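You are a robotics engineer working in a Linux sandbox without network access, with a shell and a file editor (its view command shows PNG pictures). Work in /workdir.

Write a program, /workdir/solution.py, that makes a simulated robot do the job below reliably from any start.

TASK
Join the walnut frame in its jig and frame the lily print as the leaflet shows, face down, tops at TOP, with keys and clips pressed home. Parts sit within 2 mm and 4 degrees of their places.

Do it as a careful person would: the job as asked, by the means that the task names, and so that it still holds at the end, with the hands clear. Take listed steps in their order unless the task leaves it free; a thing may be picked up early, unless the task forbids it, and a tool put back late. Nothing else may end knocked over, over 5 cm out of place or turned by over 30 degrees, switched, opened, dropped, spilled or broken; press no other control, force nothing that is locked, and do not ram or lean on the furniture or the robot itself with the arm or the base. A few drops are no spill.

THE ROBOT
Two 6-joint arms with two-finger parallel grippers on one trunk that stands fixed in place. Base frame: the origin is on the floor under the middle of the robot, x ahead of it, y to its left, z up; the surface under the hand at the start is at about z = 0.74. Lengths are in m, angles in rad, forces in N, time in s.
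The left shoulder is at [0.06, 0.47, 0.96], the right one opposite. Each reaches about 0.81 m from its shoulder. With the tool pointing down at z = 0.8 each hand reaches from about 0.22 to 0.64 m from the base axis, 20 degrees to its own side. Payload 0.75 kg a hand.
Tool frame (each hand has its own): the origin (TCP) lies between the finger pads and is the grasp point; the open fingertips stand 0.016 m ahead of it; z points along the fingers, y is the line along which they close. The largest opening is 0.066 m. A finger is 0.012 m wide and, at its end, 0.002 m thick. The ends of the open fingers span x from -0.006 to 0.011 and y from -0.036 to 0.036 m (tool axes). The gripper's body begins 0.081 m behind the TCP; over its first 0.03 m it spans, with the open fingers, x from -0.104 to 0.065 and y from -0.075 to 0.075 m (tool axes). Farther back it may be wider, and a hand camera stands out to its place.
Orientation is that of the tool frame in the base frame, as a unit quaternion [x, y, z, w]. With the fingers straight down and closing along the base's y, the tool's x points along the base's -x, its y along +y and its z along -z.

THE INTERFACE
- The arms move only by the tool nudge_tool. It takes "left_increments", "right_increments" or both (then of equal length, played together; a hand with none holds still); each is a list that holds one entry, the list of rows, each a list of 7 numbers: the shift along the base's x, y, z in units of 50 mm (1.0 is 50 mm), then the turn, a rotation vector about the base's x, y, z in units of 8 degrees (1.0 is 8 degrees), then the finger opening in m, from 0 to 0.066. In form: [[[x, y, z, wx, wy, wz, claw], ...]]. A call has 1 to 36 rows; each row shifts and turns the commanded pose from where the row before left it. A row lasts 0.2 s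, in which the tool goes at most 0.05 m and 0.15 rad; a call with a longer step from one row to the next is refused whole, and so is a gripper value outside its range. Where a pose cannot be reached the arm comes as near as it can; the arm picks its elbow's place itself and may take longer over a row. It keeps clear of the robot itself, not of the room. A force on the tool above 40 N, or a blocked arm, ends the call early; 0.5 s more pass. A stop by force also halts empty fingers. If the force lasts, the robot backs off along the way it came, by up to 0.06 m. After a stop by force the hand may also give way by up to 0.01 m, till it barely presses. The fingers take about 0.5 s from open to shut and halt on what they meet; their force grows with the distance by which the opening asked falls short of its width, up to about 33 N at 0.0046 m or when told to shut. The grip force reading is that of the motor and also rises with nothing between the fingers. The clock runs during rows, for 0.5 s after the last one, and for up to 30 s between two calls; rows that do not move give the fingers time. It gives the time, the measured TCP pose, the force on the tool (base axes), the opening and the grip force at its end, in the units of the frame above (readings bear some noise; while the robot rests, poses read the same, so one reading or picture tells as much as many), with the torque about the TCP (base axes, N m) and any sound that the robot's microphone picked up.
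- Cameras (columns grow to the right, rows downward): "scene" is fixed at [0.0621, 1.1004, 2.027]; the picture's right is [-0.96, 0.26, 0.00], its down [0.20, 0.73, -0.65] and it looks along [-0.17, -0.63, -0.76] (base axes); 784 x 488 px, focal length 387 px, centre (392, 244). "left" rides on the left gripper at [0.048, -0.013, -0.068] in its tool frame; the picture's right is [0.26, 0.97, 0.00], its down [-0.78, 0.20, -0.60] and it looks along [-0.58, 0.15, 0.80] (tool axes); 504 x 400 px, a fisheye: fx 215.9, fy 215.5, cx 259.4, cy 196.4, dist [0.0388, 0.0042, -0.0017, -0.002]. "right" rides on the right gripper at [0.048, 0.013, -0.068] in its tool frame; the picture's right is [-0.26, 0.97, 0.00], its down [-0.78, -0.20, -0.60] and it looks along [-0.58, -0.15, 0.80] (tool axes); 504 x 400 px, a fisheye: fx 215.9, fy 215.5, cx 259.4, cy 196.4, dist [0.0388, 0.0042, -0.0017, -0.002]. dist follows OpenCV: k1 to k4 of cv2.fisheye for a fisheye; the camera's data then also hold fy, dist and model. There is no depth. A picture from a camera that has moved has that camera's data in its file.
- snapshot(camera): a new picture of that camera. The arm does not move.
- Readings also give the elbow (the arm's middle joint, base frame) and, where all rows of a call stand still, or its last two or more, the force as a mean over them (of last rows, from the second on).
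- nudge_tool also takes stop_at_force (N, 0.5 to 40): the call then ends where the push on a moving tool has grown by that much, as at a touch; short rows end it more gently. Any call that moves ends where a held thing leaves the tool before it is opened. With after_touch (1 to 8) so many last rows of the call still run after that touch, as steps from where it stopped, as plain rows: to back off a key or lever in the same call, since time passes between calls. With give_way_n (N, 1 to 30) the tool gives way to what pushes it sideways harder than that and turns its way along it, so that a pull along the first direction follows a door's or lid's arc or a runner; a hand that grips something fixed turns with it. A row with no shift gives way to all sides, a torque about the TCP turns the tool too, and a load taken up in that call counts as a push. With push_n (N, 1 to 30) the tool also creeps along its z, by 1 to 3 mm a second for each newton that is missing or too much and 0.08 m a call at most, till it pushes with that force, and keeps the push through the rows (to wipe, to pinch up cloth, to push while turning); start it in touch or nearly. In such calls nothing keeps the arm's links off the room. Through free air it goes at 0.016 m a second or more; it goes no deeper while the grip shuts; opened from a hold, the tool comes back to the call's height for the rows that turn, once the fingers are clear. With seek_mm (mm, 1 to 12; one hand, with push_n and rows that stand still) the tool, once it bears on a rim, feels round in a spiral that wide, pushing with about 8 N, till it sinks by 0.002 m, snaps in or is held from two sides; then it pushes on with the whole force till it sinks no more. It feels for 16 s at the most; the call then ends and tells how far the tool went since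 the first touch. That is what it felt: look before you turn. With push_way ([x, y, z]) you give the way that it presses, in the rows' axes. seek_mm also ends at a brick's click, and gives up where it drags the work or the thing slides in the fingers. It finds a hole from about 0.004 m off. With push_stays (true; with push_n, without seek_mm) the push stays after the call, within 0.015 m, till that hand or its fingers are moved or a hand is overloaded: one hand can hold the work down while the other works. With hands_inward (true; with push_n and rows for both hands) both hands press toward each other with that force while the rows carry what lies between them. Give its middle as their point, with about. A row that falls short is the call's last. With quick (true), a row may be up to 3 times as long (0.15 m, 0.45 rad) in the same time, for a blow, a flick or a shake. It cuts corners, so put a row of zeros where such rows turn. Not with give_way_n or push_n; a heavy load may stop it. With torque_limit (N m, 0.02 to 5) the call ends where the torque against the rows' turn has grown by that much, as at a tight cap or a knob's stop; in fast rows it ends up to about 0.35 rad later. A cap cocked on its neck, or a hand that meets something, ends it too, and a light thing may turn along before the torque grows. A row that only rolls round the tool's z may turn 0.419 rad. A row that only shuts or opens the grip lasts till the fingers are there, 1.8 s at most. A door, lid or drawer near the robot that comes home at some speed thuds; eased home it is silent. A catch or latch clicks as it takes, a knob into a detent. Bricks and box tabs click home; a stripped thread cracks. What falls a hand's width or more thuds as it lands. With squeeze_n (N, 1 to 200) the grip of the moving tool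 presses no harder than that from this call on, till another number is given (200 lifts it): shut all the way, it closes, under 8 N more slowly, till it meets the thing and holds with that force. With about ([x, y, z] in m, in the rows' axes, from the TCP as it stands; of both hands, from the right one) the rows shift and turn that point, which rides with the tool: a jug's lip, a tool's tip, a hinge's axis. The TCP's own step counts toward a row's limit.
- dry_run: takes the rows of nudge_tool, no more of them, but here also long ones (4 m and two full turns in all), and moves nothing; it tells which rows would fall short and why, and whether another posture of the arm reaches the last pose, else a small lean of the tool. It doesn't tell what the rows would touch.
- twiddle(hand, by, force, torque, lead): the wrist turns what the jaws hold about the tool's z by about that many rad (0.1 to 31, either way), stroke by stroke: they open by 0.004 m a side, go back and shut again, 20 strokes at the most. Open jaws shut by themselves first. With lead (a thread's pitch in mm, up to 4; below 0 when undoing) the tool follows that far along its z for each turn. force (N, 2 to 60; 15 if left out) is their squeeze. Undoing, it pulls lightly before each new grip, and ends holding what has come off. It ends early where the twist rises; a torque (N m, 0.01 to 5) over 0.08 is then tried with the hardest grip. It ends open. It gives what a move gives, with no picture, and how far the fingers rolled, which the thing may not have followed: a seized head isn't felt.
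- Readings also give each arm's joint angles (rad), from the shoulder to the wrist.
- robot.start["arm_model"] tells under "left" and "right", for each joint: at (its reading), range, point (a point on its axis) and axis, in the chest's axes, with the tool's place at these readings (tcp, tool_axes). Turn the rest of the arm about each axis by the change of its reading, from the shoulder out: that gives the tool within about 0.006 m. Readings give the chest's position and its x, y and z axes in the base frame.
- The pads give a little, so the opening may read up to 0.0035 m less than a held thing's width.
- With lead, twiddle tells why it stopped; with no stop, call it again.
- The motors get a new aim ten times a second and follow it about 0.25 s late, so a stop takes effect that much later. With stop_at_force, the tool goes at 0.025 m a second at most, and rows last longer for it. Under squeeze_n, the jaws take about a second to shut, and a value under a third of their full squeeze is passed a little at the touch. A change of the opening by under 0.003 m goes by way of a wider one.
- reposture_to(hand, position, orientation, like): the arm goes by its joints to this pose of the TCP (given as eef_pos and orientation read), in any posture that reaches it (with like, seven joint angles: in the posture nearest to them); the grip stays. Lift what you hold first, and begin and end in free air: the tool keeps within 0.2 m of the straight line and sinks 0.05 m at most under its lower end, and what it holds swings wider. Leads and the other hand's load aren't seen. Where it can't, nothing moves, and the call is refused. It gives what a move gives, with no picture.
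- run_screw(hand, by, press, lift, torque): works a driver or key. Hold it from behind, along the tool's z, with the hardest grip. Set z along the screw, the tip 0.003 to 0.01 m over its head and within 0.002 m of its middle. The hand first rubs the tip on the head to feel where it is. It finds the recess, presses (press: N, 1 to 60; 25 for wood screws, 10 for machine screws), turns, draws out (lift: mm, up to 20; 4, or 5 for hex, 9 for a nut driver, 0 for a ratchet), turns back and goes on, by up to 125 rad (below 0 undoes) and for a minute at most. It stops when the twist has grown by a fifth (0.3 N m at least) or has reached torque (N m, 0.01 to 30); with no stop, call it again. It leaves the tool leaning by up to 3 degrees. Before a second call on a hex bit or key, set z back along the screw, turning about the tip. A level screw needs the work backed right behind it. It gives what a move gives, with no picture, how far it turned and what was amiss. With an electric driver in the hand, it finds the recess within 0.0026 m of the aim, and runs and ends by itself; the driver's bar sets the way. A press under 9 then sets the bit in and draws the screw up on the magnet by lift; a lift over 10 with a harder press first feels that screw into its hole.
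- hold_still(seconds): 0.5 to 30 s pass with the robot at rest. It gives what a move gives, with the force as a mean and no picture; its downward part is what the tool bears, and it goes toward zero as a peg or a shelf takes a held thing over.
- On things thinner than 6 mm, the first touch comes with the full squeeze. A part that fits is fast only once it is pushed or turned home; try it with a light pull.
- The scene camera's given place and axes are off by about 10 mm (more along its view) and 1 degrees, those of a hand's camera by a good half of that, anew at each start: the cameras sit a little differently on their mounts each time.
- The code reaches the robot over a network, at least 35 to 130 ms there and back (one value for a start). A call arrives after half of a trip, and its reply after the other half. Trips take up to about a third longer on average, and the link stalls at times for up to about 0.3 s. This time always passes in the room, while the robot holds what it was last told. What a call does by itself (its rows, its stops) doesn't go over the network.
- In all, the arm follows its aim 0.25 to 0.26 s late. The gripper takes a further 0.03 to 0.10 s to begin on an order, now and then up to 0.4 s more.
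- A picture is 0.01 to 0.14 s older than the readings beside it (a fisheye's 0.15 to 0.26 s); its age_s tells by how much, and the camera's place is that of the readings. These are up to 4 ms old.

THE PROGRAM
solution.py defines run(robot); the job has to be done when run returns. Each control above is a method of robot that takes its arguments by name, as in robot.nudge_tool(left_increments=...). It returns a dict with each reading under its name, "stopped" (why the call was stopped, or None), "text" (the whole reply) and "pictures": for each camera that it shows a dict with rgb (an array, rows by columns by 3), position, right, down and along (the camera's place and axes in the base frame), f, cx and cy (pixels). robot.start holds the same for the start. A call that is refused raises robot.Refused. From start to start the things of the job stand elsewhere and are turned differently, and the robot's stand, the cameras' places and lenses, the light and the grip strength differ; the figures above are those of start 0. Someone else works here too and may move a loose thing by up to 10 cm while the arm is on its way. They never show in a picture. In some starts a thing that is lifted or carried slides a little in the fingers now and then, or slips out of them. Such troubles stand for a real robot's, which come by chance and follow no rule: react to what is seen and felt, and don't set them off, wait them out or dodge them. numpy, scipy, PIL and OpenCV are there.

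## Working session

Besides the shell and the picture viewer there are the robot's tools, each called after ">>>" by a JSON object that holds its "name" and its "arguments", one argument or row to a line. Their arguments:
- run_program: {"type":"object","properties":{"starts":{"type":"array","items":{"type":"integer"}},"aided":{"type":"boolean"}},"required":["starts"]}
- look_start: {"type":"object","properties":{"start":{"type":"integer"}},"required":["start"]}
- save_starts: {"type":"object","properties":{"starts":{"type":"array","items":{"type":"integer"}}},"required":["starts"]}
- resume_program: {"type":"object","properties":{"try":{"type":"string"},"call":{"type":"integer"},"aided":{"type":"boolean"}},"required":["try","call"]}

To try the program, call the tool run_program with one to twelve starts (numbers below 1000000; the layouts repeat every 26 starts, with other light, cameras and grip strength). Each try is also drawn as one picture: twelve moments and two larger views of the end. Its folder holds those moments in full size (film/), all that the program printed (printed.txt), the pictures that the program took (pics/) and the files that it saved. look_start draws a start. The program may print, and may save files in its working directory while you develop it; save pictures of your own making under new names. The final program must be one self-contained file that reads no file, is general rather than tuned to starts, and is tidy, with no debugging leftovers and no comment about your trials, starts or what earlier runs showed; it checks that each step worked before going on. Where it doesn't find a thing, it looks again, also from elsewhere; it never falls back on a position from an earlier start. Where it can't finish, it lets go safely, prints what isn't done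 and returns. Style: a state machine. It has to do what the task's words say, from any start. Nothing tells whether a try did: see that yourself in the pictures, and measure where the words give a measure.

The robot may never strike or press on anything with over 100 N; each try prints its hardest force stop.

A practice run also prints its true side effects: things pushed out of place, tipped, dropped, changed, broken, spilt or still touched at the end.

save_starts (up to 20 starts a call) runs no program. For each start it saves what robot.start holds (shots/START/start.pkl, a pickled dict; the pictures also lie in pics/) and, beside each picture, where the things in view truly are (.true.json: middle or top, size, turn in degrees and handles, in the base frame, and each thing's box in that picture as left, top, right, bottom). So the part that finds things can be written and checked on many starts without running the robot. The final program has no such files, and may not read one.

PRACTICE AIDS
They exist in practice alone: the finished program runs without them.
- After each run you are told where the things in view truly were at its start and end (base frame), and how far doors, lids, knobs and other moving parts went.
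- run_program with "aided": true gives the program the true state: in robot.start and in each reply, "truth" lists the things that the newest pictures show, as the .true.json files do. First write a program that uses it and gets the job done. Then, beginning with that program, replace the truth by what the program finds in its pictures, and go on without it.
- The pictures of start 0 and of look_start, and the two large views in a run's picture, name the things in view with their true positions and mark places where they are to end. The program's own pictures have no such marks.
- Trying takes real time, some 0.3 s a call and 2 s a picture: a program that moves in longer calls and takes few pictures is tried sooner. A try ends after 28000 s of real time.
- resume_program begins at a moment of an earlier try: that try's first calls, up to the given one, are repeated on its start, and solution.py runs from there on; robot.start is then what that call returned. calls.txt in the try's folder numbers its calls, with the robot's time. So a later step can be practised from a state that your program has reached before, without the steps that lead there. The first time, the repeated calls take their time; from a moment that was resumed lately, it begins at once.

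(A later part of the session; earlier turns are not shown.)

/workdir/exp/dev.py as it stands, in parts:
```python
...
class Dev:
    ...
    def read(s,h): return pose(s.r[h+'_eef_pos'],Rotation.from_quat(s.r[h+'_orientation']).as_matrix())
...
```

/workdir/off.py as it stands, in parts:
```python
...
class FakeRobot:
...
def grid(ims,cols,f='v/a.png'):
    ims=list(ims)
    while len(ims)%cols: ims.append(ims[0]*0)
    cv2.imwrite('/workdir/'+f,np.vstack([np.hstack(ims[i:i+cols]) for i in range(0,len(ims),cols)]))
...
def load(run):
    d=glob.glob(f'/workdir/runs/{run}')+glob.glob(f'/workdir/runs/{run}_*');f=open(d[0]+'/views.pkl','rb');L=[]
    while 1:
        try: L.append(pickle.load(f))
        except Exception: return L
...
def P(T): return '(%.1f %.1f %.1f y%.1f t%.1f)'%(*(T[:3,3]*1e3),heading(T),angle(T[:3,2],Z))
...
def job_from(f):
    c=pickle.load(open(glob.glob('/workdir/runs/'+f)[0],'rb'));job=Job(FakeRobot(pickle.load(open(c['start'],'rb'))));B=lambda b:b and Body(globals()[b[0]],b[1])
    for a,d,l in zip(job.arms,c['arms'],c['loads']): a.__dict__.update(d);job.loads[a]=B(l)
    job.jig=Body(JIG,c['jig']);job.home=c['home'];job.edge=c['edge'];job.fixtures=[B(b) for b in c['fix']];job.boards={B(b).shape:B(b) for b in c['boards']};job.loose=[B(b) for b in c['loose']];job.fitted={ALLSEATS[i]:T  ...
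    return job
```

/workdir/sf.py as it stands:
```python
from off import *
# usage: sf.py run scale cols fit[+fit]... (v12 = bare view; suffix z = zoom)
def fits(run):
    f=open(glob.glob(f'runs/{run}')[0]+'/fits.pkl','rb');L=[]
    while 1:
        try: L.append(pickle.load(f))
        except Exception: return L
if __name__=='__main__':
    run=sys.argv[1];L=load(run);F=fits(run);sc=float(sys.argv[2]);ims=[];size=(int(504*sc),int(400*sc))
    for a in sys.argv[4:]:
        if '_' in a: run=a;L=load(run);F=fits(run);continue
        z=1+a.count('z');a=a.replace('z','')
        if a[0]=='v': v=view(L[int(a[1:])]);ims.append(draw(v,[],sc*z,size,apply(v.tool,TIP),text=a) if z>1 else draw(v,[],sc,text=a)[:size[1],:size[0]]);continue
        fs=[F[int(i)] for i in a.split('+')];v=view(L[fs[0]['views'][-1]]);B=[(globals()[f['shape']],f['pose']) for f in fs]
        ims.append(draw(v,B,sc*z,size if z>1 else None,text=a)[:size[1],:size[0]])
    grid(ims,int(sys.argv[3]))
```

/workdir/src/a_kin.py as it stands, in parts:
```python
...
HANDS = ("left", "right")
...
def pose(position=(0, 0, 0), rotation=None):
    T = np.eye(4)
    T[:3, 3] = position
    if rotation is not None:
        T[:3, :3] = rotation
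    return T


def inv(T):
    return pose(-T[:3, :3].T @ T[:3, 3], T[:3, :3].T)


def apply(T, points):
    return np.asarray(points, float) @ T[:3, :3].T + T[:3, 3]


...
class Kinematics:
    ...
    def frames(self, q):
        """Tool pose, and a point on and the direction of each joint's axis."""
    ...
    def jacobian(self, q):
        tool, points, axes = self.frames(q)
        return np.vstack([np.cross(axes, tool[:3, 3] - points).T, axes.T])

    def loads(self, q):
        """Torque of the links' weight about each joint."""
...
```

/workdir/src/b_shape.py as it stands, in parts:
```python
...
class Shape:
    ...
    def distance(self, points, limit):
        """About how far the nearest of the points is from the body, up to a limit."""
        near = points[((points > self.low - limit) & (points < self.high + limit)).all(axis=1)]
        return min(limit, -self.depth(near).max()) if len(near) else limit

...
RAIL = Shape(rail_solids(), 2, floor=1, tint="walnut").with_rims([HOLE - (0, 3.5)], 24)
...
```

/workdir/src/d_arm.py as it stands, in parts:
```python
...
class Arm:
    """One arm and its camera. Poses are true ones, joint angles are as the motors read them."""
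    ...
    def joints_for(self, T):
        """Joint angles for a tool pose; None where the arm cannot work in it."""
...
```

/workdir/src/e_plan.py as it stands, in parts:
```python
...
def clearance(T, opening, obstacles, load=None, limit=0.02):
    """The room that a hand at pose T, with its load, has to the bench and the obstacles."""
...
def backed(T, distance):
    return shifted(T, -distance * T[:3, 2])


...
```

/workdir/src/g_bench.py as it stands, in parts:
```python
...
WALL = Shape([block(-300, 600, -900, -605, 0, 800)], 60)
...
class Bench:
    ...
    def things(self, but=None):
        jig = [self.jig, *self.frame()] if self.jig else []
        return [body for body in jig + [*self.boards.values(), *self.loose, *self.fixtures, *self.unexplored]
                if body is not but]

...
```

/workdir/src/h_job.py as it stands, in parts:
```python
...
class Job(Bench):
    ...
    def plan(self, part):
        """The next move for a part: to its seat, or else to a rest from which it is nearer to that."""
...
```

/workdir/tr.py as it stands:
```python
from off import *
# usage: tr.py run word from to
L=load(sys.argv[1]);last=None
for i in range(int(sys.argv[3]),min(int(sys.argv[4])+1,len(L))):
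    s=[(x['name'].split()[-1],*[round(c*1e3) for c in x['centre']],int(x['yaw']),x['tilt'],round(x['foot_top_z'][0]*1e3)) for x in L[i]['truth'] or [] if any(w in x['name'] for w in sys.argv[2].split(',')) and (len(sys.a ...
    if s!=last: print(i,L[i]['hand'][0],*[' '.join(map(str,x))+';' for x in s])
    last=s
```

```bash
cd /workdir && awk '$1>=175 && $1<=276' runs/028_start20/log.txt | cut -c1-150; python3 tr.py 028_start20 rail 36 48 | cut -c1-170; grep "PLAN" runs/028_start2/log.txt | head -5;  grep "PLAN" runs/028_start9/log.txt | head -4; awk '$1>=119 && $1<=330' runs/028_start4/log.txt | grep "PLAN\|misfit\|CHECK\|track_load" | cut -c1-120
```

```text
 183 c104 v36   f57 track_jig JIG 0.61 205 [1.7 -0.8 -0.1|-0.0 0.0 0.2]
 183 c104 v36   f58 check_rail RAIL 0.63 321 [-0.2 0.4 -0.0|0.0 0.0 0.2]
 184 c105 v36 CHECKPOINT 1 105
 190 c109 v38   f59 study RAIL 0.69 670 [0.2 0.2 -0.7|-0.2 -0.1 -0.1]
 190 c109 v38 PLAN RAIL (513.3 -279.4 749.9 y-168.5 t2.3) right cost 3.0 w 34/50 lean 18>18 seat 1 0.1s
 197 c112 v39   f60 pick RAIL 0.7 318 [-1.0 -0.3 0.9|-1.3 0.0 0.2]
 202 c115 v39   grip 33.5
 205 c116 v39 TEXT stopped in row 8 (right hand): the held thing left the tool; the commanded pose is now the measured one stopped in row 8 (right han
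 205 c116 v39 SETBACK the right arm was stopped on its way ['play', '_pl', 'follow']
 217 c122 v41   f61 study RAIL 0.71 744 [0.6 0.2 0.9|0.0 -0.0 0.1]
 217 c122 v41 PLAN RAIL (492.1 -432.7 751.5 y22.0 t2.8) right cost 2.46 w 34/50 lean 19>18 seat 1 0.1s
 220 c125 v42   f62 pick RAIL 0.74 319 [-0.2 0.2 -1.4|0.4 -0.7 -0.0]
 226 c128 v42   grip 33.8
 234 c132 v43   f63 track_load RAIL 0.71 292 [-0.1 -0.8 0.9|-3.9 0.1 -0.1]
 234 c132 v43   f64 track_jig JIG 0.73 50 [-2.6 0.5 -0.0|0.0 -0.0 -0.2]
 237 c134 v44   f65 track_load RAIL 0.74 289 [0.1 -0.1 -0.0|-0.3 -0.2 -0.0]
 237 c134 v44   f66 track_jig JIG 0.8 69 [0.4 -1.2 -0.0|-0.0 -0.0 0.2]
 250 c145 v45   f67 track_load RAIL 0.64 287 [-0.0 0.7 -0.6|1.6 0.3 0.3]
 250 c145 v45   misfit [-0.1 -0.2 -0.4|-1.3 -0.2 0.3]
 260 c149 v46   f68 track_jig JIG 0.71 166 [0.3 -2.3 -0.1|-0.0 0.0 0.2]
 260 c149 v46   f69 check_rail RAIL 0.84 354 [-0.8 0.2 -0.0|-0.0 0.0 -0.0]
 261 c150 v46 CHECKPOINT 2 150
 268 c154 v48   f70 study RAIL 0.77 772 [4.4 -1.9 -5.4|-0.6 -1.9 1.0]
 268 c154 v48 SETBACK there is no way to take hold of a part ['plan', '_p', 'fetch']
 275 c160 v50   f71 study RAIL 0.75 770 [0.1 -0.0 0.2|0.0 -0.2 0.1]
 275 c160 v50 SETBACK there is no way to take hold of a part ['plan', '_p', 'fetch']
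36 r rail 511 -281 763 -169 0 751; rail 333 -68 769 -91 0 757; rail 489 -433 763 22 0 751; rail 557 -532 758 32 28 739;
40 r rail 512 -282 763 -168 0 751; rail 333 -68 769 -91 0 757; rail 489 -433 763 22 0 751; rail 557 -532 758 32 28 739;
43 r rail 512 -282 763 -168 0 751; rail 333 -68 769 -91 0 757; rail 427 22 850 179 2 837; rail 557 -532 758 32 28 739;
44 r rail 512 -282 763 -168 0 751; rail 333 -68 769 -91 0 757; rail 424 23 807 179 2 795; rail 557 -532 758 32 28 739;
45 r rail 512 -282 763 -168 0 751; rail 332 -69 769 -91 0 757; rail 424 21 770 179 3 757; rail 557 -532 758 32 28 739;
46 r rail 512 -282 763 -168 0 751; rail 331 -72 769 -91 0 757; rail 423 19 769 179 0 757; rail 557 -532 758 32 28 739;
 125 c64 v28 PLAN RAIL (540.7 -427.1 748.6 y-2.1 t0.3) right cost 0.81 w 34/50 lean 6>6 seat 0 0.1s
 205 c121 v38 PLAN RAIL (560.9 -536.2 744.3 y-171.1 t15.0) right cost 4.14 w 34/50 lean 25>18 seat 1 0.1s
 214 c128 v40 PLAN RAIL (533.8 -288.4 748.8 y162.3 t0.4) right cost 3.12 w 34/50 lean 18>18 seat 1 0.1s
 260 c155 v47 PLAN RAIL (543.6 -367.6 748.7 y-2.1 t0.3) right cost 2.64 w 34/50 lean 12>12 seat 2 0.1s
 315 c185 v54 PLAN RAIL (561.0 -536.0 744.3 y-171.1 t15.1) right cost 0.51 w 34/50 lean 15>0 seat 3 0.1s
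 121 c64 v28 PLAN RAIL (509.6 -256.9 744.3 y174.7 t23.3) right cost 1.23 w 34/44 lean 26>12 seat 0 0.1s
 204 c118 v38 PLAN RAIL (475.9 -418.7 748.2 y-8.3 t1.0) right cost 2.8 w 34/50 lean 18>18 seat 1 0.1s
 256 c151 v45 PLAN RAIL (485.1 -359.1 748.4 y-8.2 t0.7) right cost 2.85 w 34/50 lean 12>12 seat 2 0.1s
 308 c179 v51 PLAN RAIL (475.3 -578.7 742.4 y-141.8 t7.6) right cost 0.34 w 34/50 lean 7>6 seat 3 0.2s
 123 c64 v28 PLAN RAIL (571.9 -385.9 747.8 y162.2 t1.7) right cost 0.79 w 34/50 lean 12>12 seat 0 0.1s
 148 c75 v30   f47 track_load RAIL 0.77 293 [0.3 0.4 1.0|0.6 -0.5 -0.1]
 151 c77 v31   f49 track_load RAIL 0.78 293 [-0.0 0.1 0.1|0.1 0.2 -0.0]
 162 c86 v32   f51 track_load RAIL 0.71 294 [-0.5 -0.1 -0.5|-0.1 0.6 0.2]
 162 c86 v32   misfit [0.6 0.0 0.1|-0.5 -0.1 0.4]
 176 c95 v33   f52 track_load RAIL 0.75 290 [0.4 0.3 0.3|0.6 -1.1 0.3]
 178 c97 v34   f54 track_load RAIL 0.77 291 [-0.5 -0.2 -0.5|-0.3 0.9 0.2]
 195 c111 v35   f56 track_load RAIL 0.65 288 [0.0 1.4 1.6|2.6 2.4 -0.5]
 195 c111 v35   misfit [-1.0 1.5 4.4|-2.4 2.8 -0.7]
 200 c114 v36   f57 track_load RAIL 0.79 293 [0.3 -0.9 -1.0|-0.6 -2.8 0.3]
 203 c116 v37   f59 track_load RAIL 0.74 292 [-0.3 -0.2 -0.4|-0.2 0.5 0.1]
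 219 c130 v38   f61 track_load RAIL 0.72 293 [-0.3 0.1 0.5|1.8 1.1 0.2]
 219 c130 v38   misfit [-0.3 0.3 2.6|-1.0 2.0 0.5]
 225 c133 v39   f62 track_load RAIL 0.77 291 [-0.0 0.5 0.6|0.4 1.3 -0.2]
 228 c135 v40   f64 track_load RAIL 0.79 291 [0.0 0.0 0.0|0.0 -0.0 -0.0]
 241 c146 v41   f66 track_load RAIL 0.68 293 [0.1 -0.1 -0.4|1.7 -1.4 0.3]
 241 c146 v41   misfit [-0.1 0.7 3.5|1.7 1.9 0.7]
 246 c149 v42   f67 track_load RAIL 0.71 291 [0.2 0.3 0.4|0.3 -0.1 -0.1]
 249 c151 v43   f69 track_load RAIL 0.75 291 [0.2 -0.1 -0.0|-0.0 -0.8 0.0]
 265 c164 v44   f71 track_load RAIL 0.72 290 [-0.3 -0.1 -0.4|1.9 0.0 0.1]
 265 c164 v44   misfit [0.2 0.7 2.5|0.1 2.0 0.5]
 275 c169 v45 CHECKPOINT 1 169
 281 c173 v47 PLAN RAIL (502.8 -300.0 748.5 y-178.2 t1.3) right cost 3.3 w 34/50 lean 12>12 seat (420.5 -5.2 763.3 y103.
 298 c183 v49   f76 track_load RAIL 0.76 288 [-0.2 0.3 0.4|0.2 -0.7 -0.2]
 311 c190 v51 PLAN RAIL (420.7 -6.0 763.4 y102.8 t0.5) left cost 0.86 w 34/50 lean 12>12 seat 1 0.2s
 322 c195 v53 PLAN RAIL (420.8 -7.2 763.6 y102.4 t0.3) left cost 0.87 w 34/50 lean 12>12 seat 1 0.1s
```

```bash
cd /workdir && ls shots | tr '\n' ' '; ls shots/9 shots/9/pics; python3 -c "
import json,glob
for f in glob.glob('shots/9/pics/*scene*.true.json'):
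    d=json.load(open(f)); d=d.get('things',d) if isinstance(d,dict) else d
    print(len(d)); print(d[0]); print([x for x in d if 'clip' in x['name']][0]); print([x['name'] for x in d])
"; cat t42.py; python3 -c "
import pickle
for f in ('keyposes.pkl','clipposes.pkl'):
    d=pickle.load(open(f,'rb')); print(type(d),len(d))"
cat > t43.py <<'EOF'
from off import *
for ck,T in (('028_start2/ck_3.pkl',None),('028_start9/ck_3.pkl',None)):
    job=job_from(ck);part=[b for b in job.loose if b.shape is RAIL][0];m=job.plan(part);arm=m.arm;arm.opening=m.opening;arm.width=.066
    G=backed(part.pose@m.approach,.03);q=arm.joints_for(G);print(P(part.pose),q,clearance(G,.066,job.things()))
    fa=np.linspace(*arm.model.frames(q)[1][2:4],12);print(fa[[0,-1]])
    for o in job.things(): 
        d=o.shape.distance(apply(inv(o.pose),fa),.05)
        if d<.05: print(o.shape is WALL,d)
EOF
python3 t43.py
```

```text
0 1 10 11 12 13 14 15 16 17 18 19 2 20 21 22 23 24 25 3 4 5 6 7 8 9 shots/9:
pics
start.pkl

shots/9/pics:
000_left.json
000_left.png
000_left.true.json
000_right.json
000_right.png
000_right.true.json
000_scene.json
000_scene.png
000_scene.true.json
16
{'name': 'mitred rail', 'centre': [0.514, -0.247, 0.757], 'size': [0.215, 0.034, 0.024], 'yaw': 175.0, 'tilt': 23, 'foot_top_z': [0.74, 0.775], 'box': [263, 91, 277, 107]}
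{'name': 'retaining clip', 'centre': [0.455, 0.268, 0.761], 'size': [0.012, 0.031, 0.018], 'yaw': 57.0, 'tilt': 10, 'foot_top_z': [0.75, 0.773]}
['mitred rail', 'mitred rail', 'mitred rail', 'mitred rail', 'acrylic pane', 'lily pond print', 'hardboard back', 'dovetail key', 'dovetail key', 'retaining clip', 'dovetail key', 'retaining clip', 'dovetail key', 'retaining clip', 'squaring jig', 'sheet board']
from off import *
job=job_from('025_start0/ck_BACK.pkl')
job.loose=[b for b in job.loose if b.shape is not CLIP]
def show(p):
    t=time.time()
    try:
        m=job.plan(p);print(P(p.pose),m.arm.hand,'%.1f'%m.cost,'w %.0f/%.0f'%(m.grasp.width*1e3,m.opening*1e3),'lean %.0f>%.0f'%tuple(angle((T@m.grasp.tool)[:3,2],-Z) for T in(p.pose,m.target.pose)),ALLSEATS.index(m.target.seat) if m.target.seat else P(m.target.pose),'%.1fs'%(time.time()-t));return m
    except Setback as e: print(P(p.pose),e)
for k,yaw in((1,0),(1,90),(1,180),(1,270),(3,40),(0,60)):
    T=pose((.38,.25,0),turn(Z,yaw)@RESTS[CLIP][k][0]);T[2,3]=.751-apply(T,CLIP.vertices)[:,2].min()-.001
    p=Body(CLIP,T);print()
    for i in range(5):
        m=show(p)
        if not m or m.target.seat: break
        p=Body(CLIP,m.target.pose)
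<class 'list'> 16
<class 'list'> 33
(560.9 -536.2 744.3 y-171.1 t15.0) [-0.28  0.75  1.34  0.31  1.1  -0.54] 0.0020734603516380287
[[ 0.3  -0.54  1.14]
 [ 0.55 -0.61  0.99]]
(476.3 -580.2 742.2 y-142.3 t3.7) [-0.24  0.58  1.63  0.    1.01 -0.88] 0.01580000000000003
[[ 0.27 -0.52  1.18]
 [ 0.5  -0.58  1.  ]]
```

View /workdir/runs/028_start9/film.png

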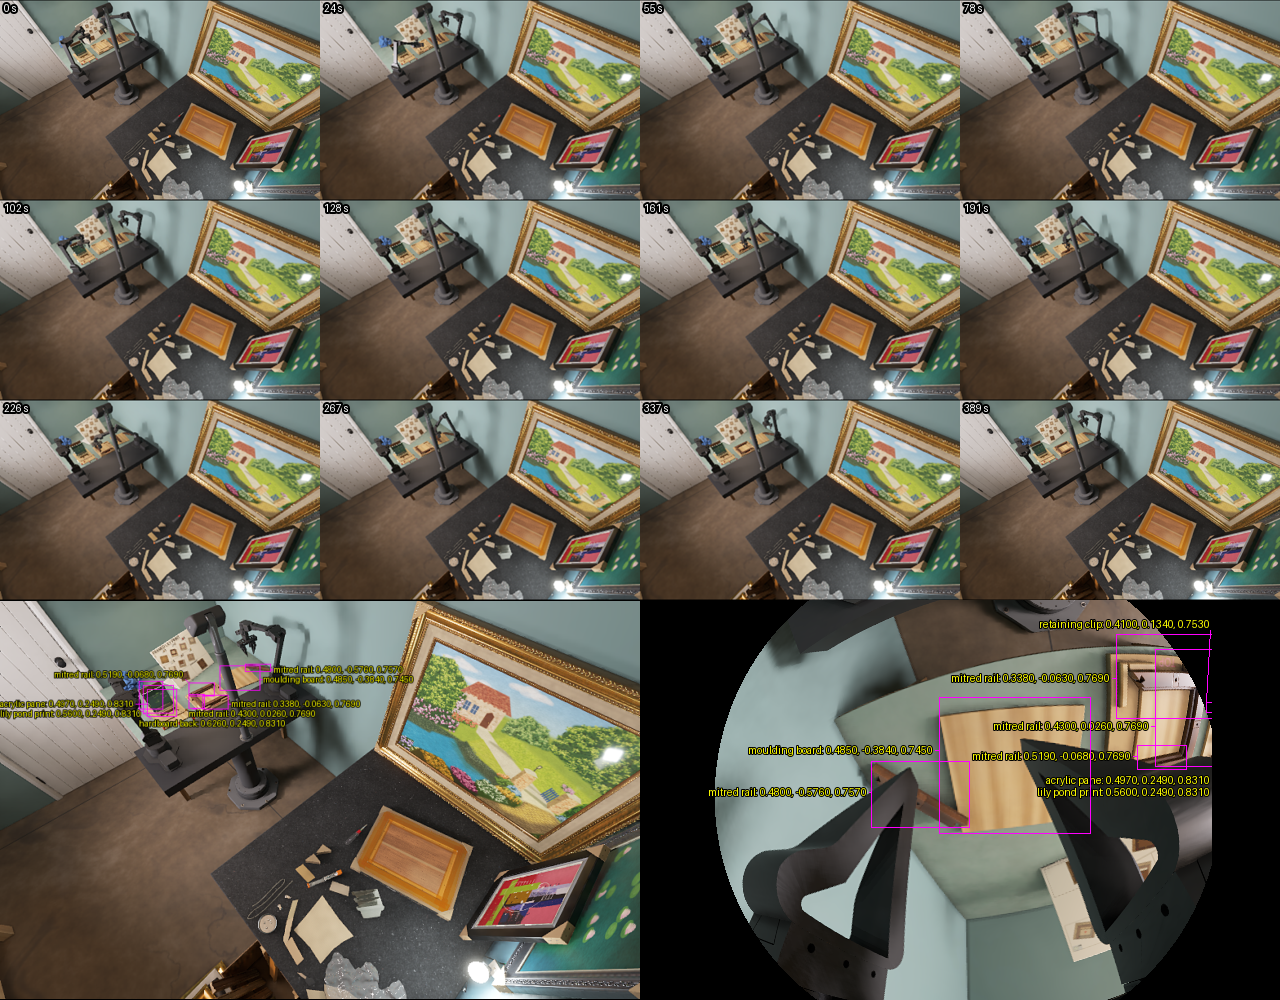

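```bash
cd /workdir && cat > t44.py <<'EOF'
from off import *
from off import _A
def plays(run):
    f=open(f'runs/{run}/plays.pkl','rb');L=[]
    while 1:
        try: L.append(pickle.load(f))
        except Exception: return L
for s in (0,2,3,4,9,20):
  for h in HANDS:
    run=f'028_start{s}';a=Arm(FakeRobot(pickle.load(open(f'runs/{run}/start.pkl','rb'))),h)
    L=[p for p in plays(run) if p['hand']==h and p['aims'][-1] is not None]
    if len(L)<40: continue
    Q=np.array([p['q'] for p in L]);A=np.array([p['aims'][-1] for p in L]);G=np.array([a.model.loads(q) for q in Q])
    tau=np.array([a.model.jacobian(p['q']).T@np.r_[p['F'],p['M']] for p in L])
    b=A-Q+a.GIVE*G+a.GIVE*tau
    z=np.array([a.model.jacobian(q)[2]@x for q,x in zip(Q,b)])
    out=[]
    for j in (1,2,4):
        X_=np.c_[tau[:,j],G[:,j]];c=np.linalg.lstsq(X_,(Q-A)[:,j],rcond=None)[0];out.append('%.2f %.2f r%.1f'%(*c*1e3,np.std(X_@c-(Q-A)[:,j])*1e3))
    print(s,h[0],len(L),np.median(b,0)*1e3,b.std(0)*1e3,'z %.1f±%.1f'%(np.median(z)*1e3,z.std()*1e3),'|',' | '.join(out))
EOF
python3 t44.py
```

```text
0 l 154 [ 0.79  3.05 -0.72 -0.01 -1.74  0.72] [4.57 4.9  4.28 2.27 6.46 3.31] z -1.2±3.2 | 1.45 2.36 r4.6 | 0.86 2.15 r3.5 | 0.99 14.75 r2.9
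0 r 412 [-0.31  3.42 -0.04  0.72 -1.51  0.23] [5.31 4.63 4.34 2.4  6.44 3.85] z -1.5±2.9 | 1.25 2.34 r4.2 | 1.17 2.09 r3.9 | 1.29 3.08 r3.6
2 r 129 [ 1.46  1.31  0.3  -0.13 -2.52  1.97] [5.08 5.55 4.4  2.84 7.9  4.67] z -0.5±3.8 | 0.72 2.69 r4.7 | 1.46 2.01 r4.2 | 0.66 10.90 r4.0
3 l 279 [ 0.03  3.82 -0.19  0.41 -1.42  0.92] [3.84 5.03 4.25 2.33 6.24 3.92] z -1.7±3.3 | 2.33 2.14 r4.7 | 1.74 1.95 r4.2 | 0.83 7.02 r2.8
3 r 169 [ 1.18  2.62 -0.61  0.55 -1.33  1.12] [5.58 4.49 4.83 2.91 6.1  4.52] z -0.8±2.8 | 1.16 2.47 r4.1 | 0.86 2.43 r4.2 | 1.73 1.50 r3.5
4 l 541 [ 0.34  3.85  0.46 -0.67  0.3   0.43] [4.66 4.88 4.24 2.29 6.79 2.8 ] z -1.9±2.8 | 0.17 2.31 r4.2 | 0.96 2.17 r3.6 | 0.28 4.16 r2.9
4 r 214 [-0.11  1.42  0.8  -0.1  -1.31  2.79] [5.75 5.56 5.54 3.   7.68 4.98] z -0.8±4.0 | 1.66 2.58 r5.2 | 0.85 2.12 r4.8 | 1.81 12.52 r4.7
9 r 113 [-0.17  2.1  -0.24 -0.17 -0.61  1.77] [6.46 5.47 7.04 3.42 7.66 4.18] z -0.6±4.1 | -1.38 2.80 r3.9 | 0.54 2.47 r6.1 | 1.68 10.18 r4.1
20 r 108 [ 0.12  2.59 -1.44  0.2  -0.02  0.73] [4.88 4.98 3.62 3.35 6.22 4.2 ] z -0.9±2.7 | -1.57 2.73 r3.4 | 1.64 2.58 r3.5 | 0.82 4.22 r3.0
```

```bash
cd /workdir && cat > t45.py <<'EOF'
exec(open('t44.py').read().split('for s in')[0])
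ims=[]
def sc(x,y,t,c=None):
    im=np.full((300,400,3),255,np.uint8);x0,x1=np.percentile(x,(0,100));y0,y1=np.percentile(y,(1,99))
    for i,(a,b) in enumerate(zip(x,y)): cv2.circle(im,(int(10+380*(a-x0)/(x1-x0)),int(290-270*(b-y0)/(y1-y0))),2,(0,0,255) if c is not None and c[i] else (0,0,0),-1)
    cv2.putText(im,'%s x %.1f..%.1f y %.1f..%.1f'%(t,x0,x1,y0,y1),(3,12),0,.45,(255,0,0));ims.append(im)
for s,h in ((4,'left'),(0,'right')):
    run=f'028_start{s}';a=Arm(FakeRobot(pickle.load(open(f'runs/{run}/start.pkl','rb'))),h)
    L=[p for p in plays(run) if p['hand']==h and p['aims'][-1] is not None]
    Q=np.array([p['q'] for p in L]);A=np.array([p['aims'][-1] for p in L]);G=np.array([a.model.loads(q) for q in Q])
    tau=np.array([a.model.jacobian(p['q']).T@np.r_[p['F'],p['M']] for p in L]);c=[p['who'][0]=='feel_in' for p in L]
    e=(Q-A-a.GIVE*G)*1e3
    sc(tau[:,1],e[:,1],'j2',c);sc(tau[:,2],e[:,2],'j3',c);sc(np.arange(len(L)),e[:,1]-2.8*tau[:,1],'j2 t',c);sc(G[:,1],e[:,1]-2.8*tau[:,1],'j2 load',c)
grid(ims,4)
EOF
python3 t45.py
```

```text
(no output)
```

View /workdir/v/a.png

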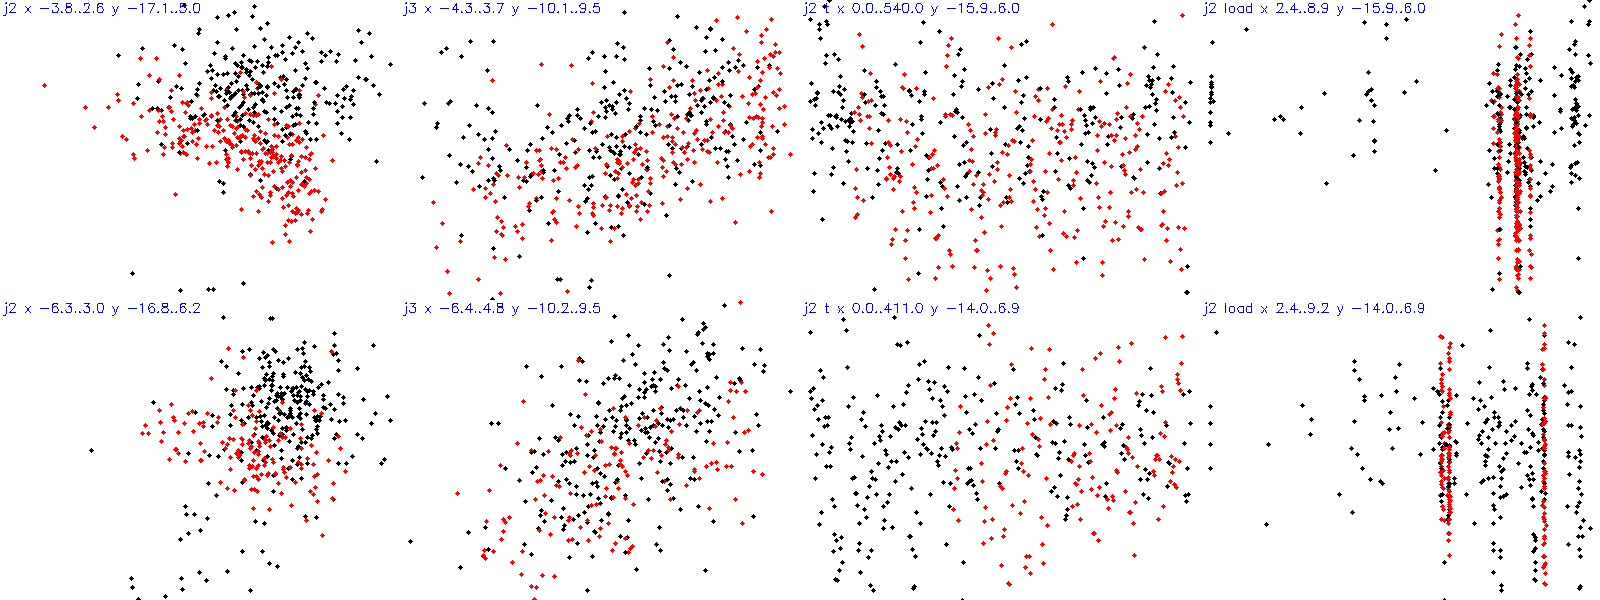

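```bash
cd /workdir && grep -v "^[0-9]" runs/026_start0/res.txt | cut -c1-90 | head -70; grep "track_load\|TEXT\|SETB" runs/026_start0/log.txt | cut -c1-110 | head -30; grep -v "^[0-9]\|^settle" runs/028_start0/res.txt | grep -A12 "^feel 412" | cut -c1-90
```

```text
settle 0 [-0.5  0.3 -0.2]
settle 0 [-0.2 -0.3  0.8]
settle 3 [ 0.2 -0.4  0.6]
push 488 [0.8 -0.9 5.4|-0.1 -0.1 -0.2] 0.0 [-7.3 11.   3. ]
push 489 [1.3 -1.5 5.3|-0.2 -0.6 -0.0] 0.8 [ 0.8 -1.2 11. ]
push 491 [0.3 -0.7 9.9|-0.2 -0.1 -0.1] 0.0 [-0.5 -0.8 12.6]
push 492 [0.7 -1.0 10.0|-0.2 -0.2 -0.0] 3.5 [-7.9 12.7 10.6]
push 493 [0.8 -1.2 10.0|-0.5 -0.4 -0.2] 7.1 [-2.3  3.1 12.1]
push 494 [1.0 -1.5 10.1|-0.1 -0.3 0.0] 10.6 [-0.3  0.3 14.2]
push 501 [-1.5 -0.5 22.2|-0.0 0.1 0.1] 0.0 [-0.3  0.1  4.1]
push 502 [-0.2 0.7 17.9|0.0 0.0 -0.2] 0.0 [ -8.6 -11.3   2.7]
push 503 [-0.7 -0.8 11.5|-0.1 -0.1 0.3] 0.5 [ 0.  -0.8  3.1]
push 504 [2.6 0.6 9.9|0.5 -0.2 0.0] 0.0 [-4.4 -6.2  4.7]
push 505 [4.7 -0.1 8.7|0.8 -0.4 -0.8] 2.5 [ 0.7 -1.7  7.2]
push 506 [5.4 -0.6 7.6|0.8 -0.5 -0.8] 5.3 [1.1 0.  7.7]
push 507 [5.3 -0.9 7.1|0.6 -0.3 -0.7] 8.2 [-0.6 -4.5 10.4]
push 508 [6.4 -0.7 6.1|0.8 -0.6 -0.7] 11.6 [ 0.5 -2.2 13.7]
push 509 [8.6 -1.5 4.2|1.0 -0.8 -0.9] 14.5 [10.1 10.4 14.5]
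push 510 [9.2 -1.3 3.8|1.0 -0.7 -1.1] 16.8 [-1.3 -3.8 14.1]
settle 0 [-0.5 -0.4  1. ]
settle 0 [-0.5  0.4  0.5]
settle 2 [0.1 0.5 1.2]
push 533 [-0.4 0.2 4.9|-0.2 -0.1 -0.2] 0.0 [ 1. -2.  4.]
push 534 [0.1 -0.2 1.1|-0.1 0.1 -0.2] 0.0 [-6.  10.4  2.9]
push 535 [0.3 -0.4 0.7|-0.2 0.0 -0.2] 0.2 [ 4.8 -6.3  0.9]
push 536 [-0.8 2.0 -3.4|0.2 0.1 -0.2] 0.8 [ 3.3 -5.6 -1.5]
push 538 [-0.4 0.0 7.0|-0.3 -0.1 0.1] 0.0 [ 1.4 -4.6  4.9]
push 539 [-0.3 -0.5 4.4|-0.2 -0.2 -0.4] 0.8 [-8.1 12.9  2.1]
push 540 [0.7 -1.5 2.7|-0.5 -0.2 -0.1] 2.0 [1.1 0.2 3.6]
push 541 [0.4 -1.2 1.4|-0.4 -0.4 -0.3] 3.9 [ 2.1 -2.1  6.8]
push 542 [0.4 -1.2 1.4|-0.3 -0.3 -0.2] 5.1 [-2.   4.2  8.1]
push 543 [0.5 -1.2 1.4|-0.5 -0.1 -0.1] 6.3 [-3.4  7.5  7.5]
push 544 [0.5 -1.3 1.4|-0.3 -0.3 -0.2] 7.5 [-8.  13.8  9.1]
push 545 [0.5 -1.2 1.4|-0.4 -0.1 -0.2] 8.6 [ 1.2 -1.9  8.3]
push 546 [0.3 -1.2 1.3|-0.3 -0.1 -0.3] 9.8 [-0.4 -0.6  8.3]
push 547 [0.2 -1.0 1.3|-0.3 -0.2 -0.3] 10.9 [  7.3 -15.    8.5]
push 548 [0.2 -1.0 1.3|-0.3 -0.3 -0.3] 12.0 [ 0.5 -1.2 12.3]
push 555 [0.3 -0.5 21.7|-0.1 0.1 -0.3] 0.0 [-1.  -2.5  3.4]
push 556 [-0.1 -0.2 16.6|-0.2 -0.0 -0.0] 0.0 [0.7 1.4 4.6]
push 557 [0.1 -0.2 13.7|-0.2 -0.0 -0.0] 0.0 [-0.3 -1.6  9.9]
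push 558 [0.2 -0.0 13.6|-0.1 -0.1 0.1] 2.6 [-0.5 -0.6 19.2]
push 559 [0.3 -0.1 13.6|0.1 0.1 0.1] 8.5 [-3.4 -5.8 20. ]
push 560 [0.2 0.1 13.5|0.2 -0.1 0.2] 14.5 [ 0.1  1.8 25.5]
settle 0 [0.1 0.7 1.7]
settle 1 [ 0.6 -0.2  0.6]
settle 4 [-0.4 -0.4 -1.6]
push 585 [1.0 1.0 2.8|0.3 -0.4 -0.1] 0.0 [ -7.9 -11.1   2. ]
push 586 [0.3 0.9 1.5|0.2 -0.2 0.1] 0.4 [1.7 0.7 2.8]
push 587 [-1.1 -1.3 -2.0|-0.3 0.2 0.1] 2.2 [2.3 1.1 3.3]
push 589 [-0.8 -0.6 6.4|-0.1 0.1 0.0] 0.0 [-0.4 -1.3  3.8]
push 590 [-0.5 -0.1 6.1|0.1 0.2 0.1] 0.5 [-8.3 -9.6  8. ]
push 591 [-0.7 0.7 5.3|0.2 0.1 0.0] 5.1 [ 4.   4.8 12.9]
push 592 [-0.4 0.9 5.1|0.3 -0.1 -0.0] 9.0 [ 4.7  4.9 16.1]
push 598 [-1.0 -0.6 21.4|-0.2 0.1 0.0] 0.0 [-0.3 -0.2  4.1]
push 599 [-0.3 -0.6 17.5|-0.1 0.1 -0.1] 0.0 [0.6 0.2 3.7]
push 600 [-0.5 -0.4 11.1|-0.0 0.1 -0.1] 1.3 [0.7 1.5 4. ]
push 601 [0.0 -0.4 5.4|-0.0 -0.1 0.1] 0.0 [1.6 2.9 3.2]
push 602 [0.2 0.6 1.9|0.3 -0.1 -0.1] 0.0 [-1.5 -0.9  4.8]
push 603 [0.3 0.7 1.9|0.1 0.0 0.0] 1.9 [-6.2 -8.4  6.1]
push 604 [0.3 0.7 1.8|0.2 -0.0 0.0] 4.2 [ 1.2  1.3 13. ]
push 605 [0.3 0.8 1.8|0.2 -0.0 0.0] 6.4 [-2.5 -2.8 14.4]
push 606 [0.3 0.8 1.8|0.2 -0.1 0.0] 8.7 [ 0.6  2.1 15.7]
push 607 [0.3 0.9 1.8|0.2 -0.1 0.0] 10.9 [ 2.9  3.6 16.7]
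push 608 [0.3 0.9 1.7|0.3 -0.1 0.0] 13.1 [ 1.9  4.  19. ]
push 609 [0.3 0.9 1.7|0.3 -0.1 0.0] 15.1 [-1.7 -2.6 16.9]
push 610 [0.3 0.9 1.7|0.3 -0.1 0.0] 17.2 [-1.7 -4.  18.9]
settle 0 [ 0.2  1.  -0.6]
settle 1 [-0.2  0.2 -1.3]
settle 0 [-0.2 -0.5  1. ]
settle 3 [ 0.8 -1.   0.7]
 723 c483 v4   f2 track_load CLIP 0.72 91 [-0.7 -0.5 1.3|2.0 4.4 0.7]
 731 c490 v5   f5 track_load CLIP 0.64 67 [-4.3 -0.5 -10.9|3.1 11.4 -2.2]
 802 c529 v10   f8 track_load CLIP 0.77 58 [-0.6 0.3 -9.3|-3.2 -1.6 0.8]
 811 c537 v11   f11 track_load CLIP 0.74 55 [-0.3 0.1 -0.7|-0.4 -0.2 -0.2]
 815 c541 v11 TEXT None heard: snap
 843 c561 v11 SETBACK a clip is not home ['secure', 'w', 'run']
 870 c577 v15 TEXT None heard: pop
 871 c579 v16   f14 track_load CLIP 0.66 64 [3.6 -0.9 -9.7|-0.2 -21.1 -0.3]
 882 c588 v17   f17 track_load CLIP 0.6 49 [1.1 -0.5 -6.3|2.5 -8.5 -0.4]
 945 c628 v21 SETBACK the fingers did not close on a part as expected ['pick', 'fetch', 'pick']
 989 c649 v26   f22 track_load CLIP 0.66 76 [-0.4 -0.8 2.2|11.3 2.1 1.5]
1063 c685 v34   f27 track_load CLIP 0.66 128 [0.2 0.2 -1.5|5.0 -4.3 -1.6]
1100 c704 v39   f31 track_load CLIP 0.62 129 [-0.1 0.1 -0.1|-4.1 -2.0 2.2]
1142 c725 v44   f35 track_load CLIP 0.61 120 [-0.4 0.3 0.1|-1.5 1.0 0.2]
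1177 c743 v49   f39 track_load CLIP 0.64 120 [-0.5 0.1 0.1|2.6 -6.1 -1.8]
1222 c764 v54   f43 track_load CLIP 0.75 51 [0.2 -1.5 2.1|17.8 10.0 9.4]
1266 c790 v59   f47 track_load CLIP 0.62 56 [-0.3 -1.4 2.5|-4.4 -3.9 0.8]
1275 c799 v60   f50 track_load CLIP 0.64 51 [0.0 0.3 -1.7|4.0 2.5 -0.2]
1277 c800 v60 TEXT None heard: snap
1334 c832 v65   f53 track_load CLIP 0.57 79 [-0.1 0.5 4.3|19.0 -35.4 14.7]
1334 c832 v65 SETBACK the left arm cannot reach that far ['line', 'set_down', 'place']
1336 c835 v65 SETBACK the left arm finds no way ['go', 'hover', 'set_down']
1348 c841 v66   f55 track_load CLIP 0.56 96 [0.5 -0.7 1.9|-13.3 -18.5 -7.7]
1348 c841 v66 SETBACK the left arm cannot reach that far ['line', 'set_down', 'place']
1361 c847 v67   f57 track_load CLIP 0.68 106 [-0.1 -0.1 -3.1|4.2 5.9 1.0]
1435 c883 v75   f62 track_load CLIP 0.6 105 [0.0 0.3 0.6|-4.5 8.8 0.9]
1473 c903 v80   f66 track_load CLIP 0.68 131 [-1.3 0.1 1.4|-6.4 19.3 0.8]
1513 c922 v85   f70 track_load CLIP 0.58 120 [0.2 0.4 -2.1|-1.3 -1.7 -0.0]
1572 c949 v93   f75 track_load CLIP 0.61 118 [-1.1 0.0 -0.4|2.8 -5.3 -1.3]
1621 c974 v98   f79 track_load CLIP 0.79 66 [-1.2 0.3 0.3|4.8 -24.4 6.4]
feel 412 [0.5 1.1 7.7|0.3 -0.5 0.2] [0. 0.] [-2.5 -2.2  1.6]
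feel 413 [-0.5 -0.1 6.6|-0.1 -0.1 0.3] [0. 0.] [-3.9 -5.2 -0.1]
feel 414 [-0.2 0.1 5.4|-0.1 -0.1 0.3] [0. 0.] [-3.9 -4.9  0.3]
feel 415 [0.5 0.6 4.2|0.3 -0.1 -0.1] [0. 0.] [1.7 2.4 0.2]
feel 416 [1.0 0.0 4.0|0.2 -0.3 -0.0] [0. 0.] [4.5 4.2 0.5]
feel 417 [1.2 -0.2 3.8|0.2 -0.1 -0.0] [1.1 0. ] [ 0.8 -0.1  1.2]
feel 418 [0.9 1.4 3.7|0.4 -0.4 -0.0] [0.2 1.1] [-1.9 -2.6 -0.6]
feel 419 [0.2 0.9 3.1|0.3 -0.2 -0.1] [-1.   0.4] [1.6 1.9 0. ]
feel 420 [-0.5 -0.1 1.7|0.3 -0.2 -0.0] [-0.6 -1. ] [ 2.2  4.5 -0.7]
push 421 [0.2 0.1 0.9|0.1 -0.1 0.0] 0.0 [-2.5 -3.7  3.1]
push 422 [0.3 0.2 -0.4|0.0 -0.0 0.0] 1.5 [-3.1 -5.5  2.3]
feel 490 [0.8 1.2 8.2|0.3 -0.3 -0.2] [0. 0.] [ 3.   1.6 -0.6]
feel 491 [-1.4 -0.5 5.8|-0.1 0.1 -0.1] [0. 0.] [-2.6 -3.  -1.8]
```

```bash
cd /workdir && for r in "3 285 298" "3 305 318" "3 349 362" "3 455 468" "4 359 372" "4 426 439" "4 446 459" "4 516 529" "0 512 525" "0 557 570"; do set -- $r; awk -v a=$2 -v b=$3 '$1=="feel" && $2>=a && $2<=b' runs/028_start$1/res.txt | python3 -c "
import sys,re
print('$r',' '.join('%s/%s'%(x[3],x[-1]) for x in (re.findall(r'-?[\d.]+',l) for l in sys.stdin)))"; done; python3 tr.py 028_start4 key 86 106 j | cut -c1-100
```

```text
3 285 298 8.4/-2.1 6.9/-0.8 7.1/-0.8 7.8/-0.4 8.0/0.6 8.7/0.4 8.4/-0.1 6.6/-2.4 6.8/0.3 6.9/0.5 7.0/-0.8 6.8/-0.7 6.8/-0.6 7.3/0.2
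3 305 318 8.6/-1.9 8.6/-0.9 8.6/-0.5 8.5/-0.2 5.2/-2.1 5.4/0.8 5.3/0.3 5.0/1.2 5.7/0.1 6.6/1.6 5.9/-0.6 5.2/0.4 4.4/-0.3 4.5/-0.4
3 349 362 8.4/0.2 8.4/0.4 6.6/-0.6 6.1/-1.3 6.2/0.8 6.2/1.2 4.1/-1.4 4.2/-1.3 5.1/1.4 5.2/1. 3.9/-0.2 3.9/-0.1 3.9/-0.9 3.9/1.1
3 455 468 20.0/0.7 20.2/0.7 20.4/0.2 20.2/-0.4 20.2/0. 20.0/1.8 19.8/1.9 19.8/-1. 19.9/1.6 20.0/-0.5 20.0/-1.6 19.7/1. 19.7/0.5 19.9/0.6
4 359 372 7.4/-0.2 5.6/-1.4 5.5/0.1 4.2/0.6 3.7/0.4 3.1/1.1 3.0/2. 3.0/4.4 3.1/2.5 3.2/2.1 3.1/0.7 3.1/-1.3 3.0/1.9 3.0/-0.3
4 426 439 8.2/0.5 8.1/-0.3 8.2/0.2 7.5/-0.4 7.4/1.1 7.3/-0.3 5.1/-0.9 5.1/0.5 5.6/0.7 5.4/0.8 4.3/-0.5 3.3/-1.1 2.8/0.9 3.3/0.7
4 446 459 7.7/0.8 7.7/0.5 7.6/0.8 7.5/-0.4 7.0/0.7 7.5/-0.3 5.2/-1. 4.1/1.1 6.0/0.6 6.1/-0.3 5.6/0.1 4.0/-2.7 4.2/-0.1 5.8/1.5
4 516 529 8.2/-0.9 7.8/-0.4 7.8/-0.1 7.8/0.8 7.3/-0.2 7.3/0.5 5.6/-0.6 5.5/0.6 5.5/-0.6 5.9/0.1 5.9/-1.3 4.9/-0.3 4.7/-0.3 4.8/0.1
0 512 525 7.4/-0.7 7.9/-0.3 7.8/-1.2 9.4/0.8 11.2/0.7 10.2/-0.5 5.3/-2.5 4.0/-0.9 4.6/-0.2 6.2/1.2 5.5/-0.1 3.8/0.4 3.7/0.3
0 557 570 7.2/0.7 5.9/0.4 5.4/-1.1 5.5/0.3 6.0/0.2 6.4/0.4 3.1/-1.6 3.0/0.8 3.3/1.3 5.4/1.2 3.7/-0.7 3.4/1.6 3.5/1.1
86 l
89 l key 308 63 811 178 4 802;
90 l key 322 73 810 176 6 801;
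91 r key 329 83 789 177 0 781;
101 l key 337 72 809 178 0 801;
102 l key 336 71 810 178 0 802;
103 l key 332 76 810 179 0 802;
104 r key 329 79 774 179 0 766;
```

```bash
cd /workdir && python3 tr.py 028_start4 rail,jig 31 46 j | cut -c1-100; awk '$1>=97 && $1<=130 || /^settle/' runs/028_start4/res.txt | sed -n '/^98 /,/^1[23][90] /p' | cut -c1-100 | head -16; grep -h misfit runs/028_*/log.txt | cut -c1-70; python3 sf.py 028_start4 1 3 54+55 56 66; sed -n '115,126p' src/b_shape.py
```

```text
31 r rail 411 -15 804 -90 1 791; jig 500 -16 755 -90 0 740;
32 r rail 410 -15 769 -90 1 757; jig 500 -16 755 -90 0 740;
33 r rail 327 -14 848 -89 1 835; jig 418 -16 755 -91 0 740;
34 r rail 328 -13 802 -91 1 789; jig 418 -16 755 -91 0 740;
35 r rail 329 -12 773 -92 2 757; jig 418 -16 755 -91 0 740;
36 r rail 329 -13 847 -91 3 834; jig 418 -16 755 -91 0 740;
37 r rail 329 -13 801 -91 1 788; jig 418 -16 755 -91 0 740;
38 r rail 328 -12 772 -91 2 756; jig 418 -16 755 -91 0 740;
39 r rail 329 -11 848 -91 0 836; jig 418 -16 755 -91 0 740;
40 r rail 329 -12 801 -92 1 788; jig 418 -16 755 -91 0 740;
41 r rail 328 -12 773 -91 3 757; jig 418 -16 755 -91 0 740;
42 r rail 328 -12 850 -92 0 838; jig 418 -16 755 -91 0 740;
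43 r rail 329 -11 803 -91 1 790; jig 418 -16 755 -91 0 740;
44 r rail 328 -12 773 -91 2 757; jig 418 -15 755 -91 0 740;
45 r rail 327 -13 769 -91 0 757; jig 418 -15 755 -91 0 740;
46 r rail 327 -13 769 -91 0 757;
98 r line lower_rail [-1.  4.  3.  3. -3. -8.] [-0.3 -1.2 -2.7]
settle 2 [-0.3 -0.8 -1.8]
101 r line lower_rail [-2.  3.  1.  2. -7. -7.] [ 1.1 -0.2 -1.6]
settle 1 [ 0.7 -0.4 -1.6]
103 r line lower_rail [-3. -7.  4.  2. -0. -6.] [ 1.3 -0.8  2.8]
settle 7 [ 1.8 -0.5  2.8]
112 r line rise [ 0.  4. -0.  3. -1. -5.] [-0.5  0.1 -1.8]
113 r line hover [-3.  1.  2.  2. -9. -4.] [ 1.7  0.1 -0.9]
115 r line hover [-2.  6. -1.  0.  0. -4.] [ 0.5 -1.1 -3.1]
117 r line lower_rail [-2.  3. -1. -0.  2. -1.] [ 0.5 -1.  -1.5]
settle 1 [ 0.5 -0.9 -1. ]
119 r line lower_rail [ 2.  8. -7. -3.  4.  3.] [-0.1  0.6 -2.2]
settle 3 [-0.8 -0.6 -1.6]
123 r line lower_rail [-2. -4. -1.  0.  9. -8.] [ 0.3 -0.9  2.1]
settle 6 [0.8 0.1 2.1]
settle 0 [ 0.5 -1.4 -1.2]
 159 c90 v32   misfit [0.9 0.2 2.3|-0.2 2.0 -0.1]
 189 c113 v35   misfit [0.6 0.1 3.4|-0.6 2.3 0.6]
 209 c129 v38   misfit [1.1 0.1 0.4|-0.5 0.6 0.3]
 263 c164 v45   misfit [0.9 -2.4 2.3|-3.1 0.7 0.4]
 309 c194 v52   misfit [-0.6 -0.5 1.6|0.5 -0.2 -0.2]
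 383 c244 v68   misfit [0.5 -0.8 1.3|-0.4 -0.0 -0.2]
 157 c87 v32   misfit [1.3 -0.2 0.2|0.5 0.2 0.3]
 189 c112 v35   misfit [0.1 -0.0 2.8|-0.8 1.8 0.8]
 244 c146 v44   misfit [0.5 -1.1 0.4|-2.5 -0.3 -0.0]
 299 c176 v51   misfit [-0.5 -0.4 0.9|-0.0 -0.5 -0.1]
 150 c82 v32   misfit [1.0 -0.5 1.2|-1.4 -0.1 0.2]
 173 c100 v35   misfit [1.6 -0.2 -0.9|-0.4 -0.3 0.4]
 250 c145 v45   misfit [-0.1 -0.2 -0.4|-1.3 -0.2 0.3]
 158 c89 v32   misfit [0.1 -0.7 2.6|-1.8 1.9 0.5]
 179 c104 v35   misfit [1.2 -0.6 1.0|-0.9 -0.9 0.3]
 230 c136 v42   misfit [0.5 -2.1 0.5|-1.9 -0.8 0.2]
 277 c165 v49   misfit [-6.0 1.7 -1.4|4.1 -0.4 -0.0]
 324 c198 v56   misfit [1.1 -0.6 0.1|0.8 -0.5 0.2]
 162 c86 v32   misfit [0.6 0.0 0.1|-0.5 -0.1 0.4]
 195 c111 v35   misfit [-1.0 1.5 4.4|-2.4 2.8 -0.7]
 219 c130 v38   misfit [-0.3 0.3 2.6|-1.0 2.0 0.5]
 241 c146 v41   misfit [-0.1 0.7 3.5|1.7 1.9 0.7]
 265 c164 v44   misfit [0.2 0.7 2.5|0.1 2.0 0.5]
 365 c221 v57   misfit [0.7 0.4 0.2|1.0 0.1 -0.0]
 453 c270 v67   misfit [-3.3 -1.9 1.8|-0.7 -2.7 -0.2]
 472 c283 v70   misfit [-1.0 -0.2 0.1|0.4 0.1 -0.0]
 539 c327 v83   misfit [-0.5 -1.6 0.7|-4.6 0.5 0.0]
 162 c90 v32   misfit [1.5 -0.2 -0.2|-1.4 -0.3 -0.0]
 187 c109 v35   misfit [1.1 0.2 -0.2|0.6 -0.3 0.2]
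 240 c142 v42   misfit [0.9 -1.7 0.6|-2.3 0.2 0.3]
 294 c172 v49   misfit [-5.4 0.4 0.3|1.0 0.3 -0.4]
def jig_solids():
    """Base, middle platform and the four corner fences; TOP is on the -x side."""
    return [block(-135, 135, -135, 135, 0, 16, 1), block(-70.5, 70.5, -70.5, 70.5, 16, 23.3, 0.5),
            *fourfold([block(109, 121, -121, -46.5, 16, 30, 2.6), block(109, 121, 46.5, 121, 16, 30, 2.6)])]


def frame_solids():
    """The four rails as they lie in the jig."""
    return fourfold([prism([(outer, outer), (outer, -outer), (inner, inner), (inner, -inner)], 16, top)
                     for outer, inner, top in ((107.5, 80.5, 40), (80.5, 73.5, 31))])
```

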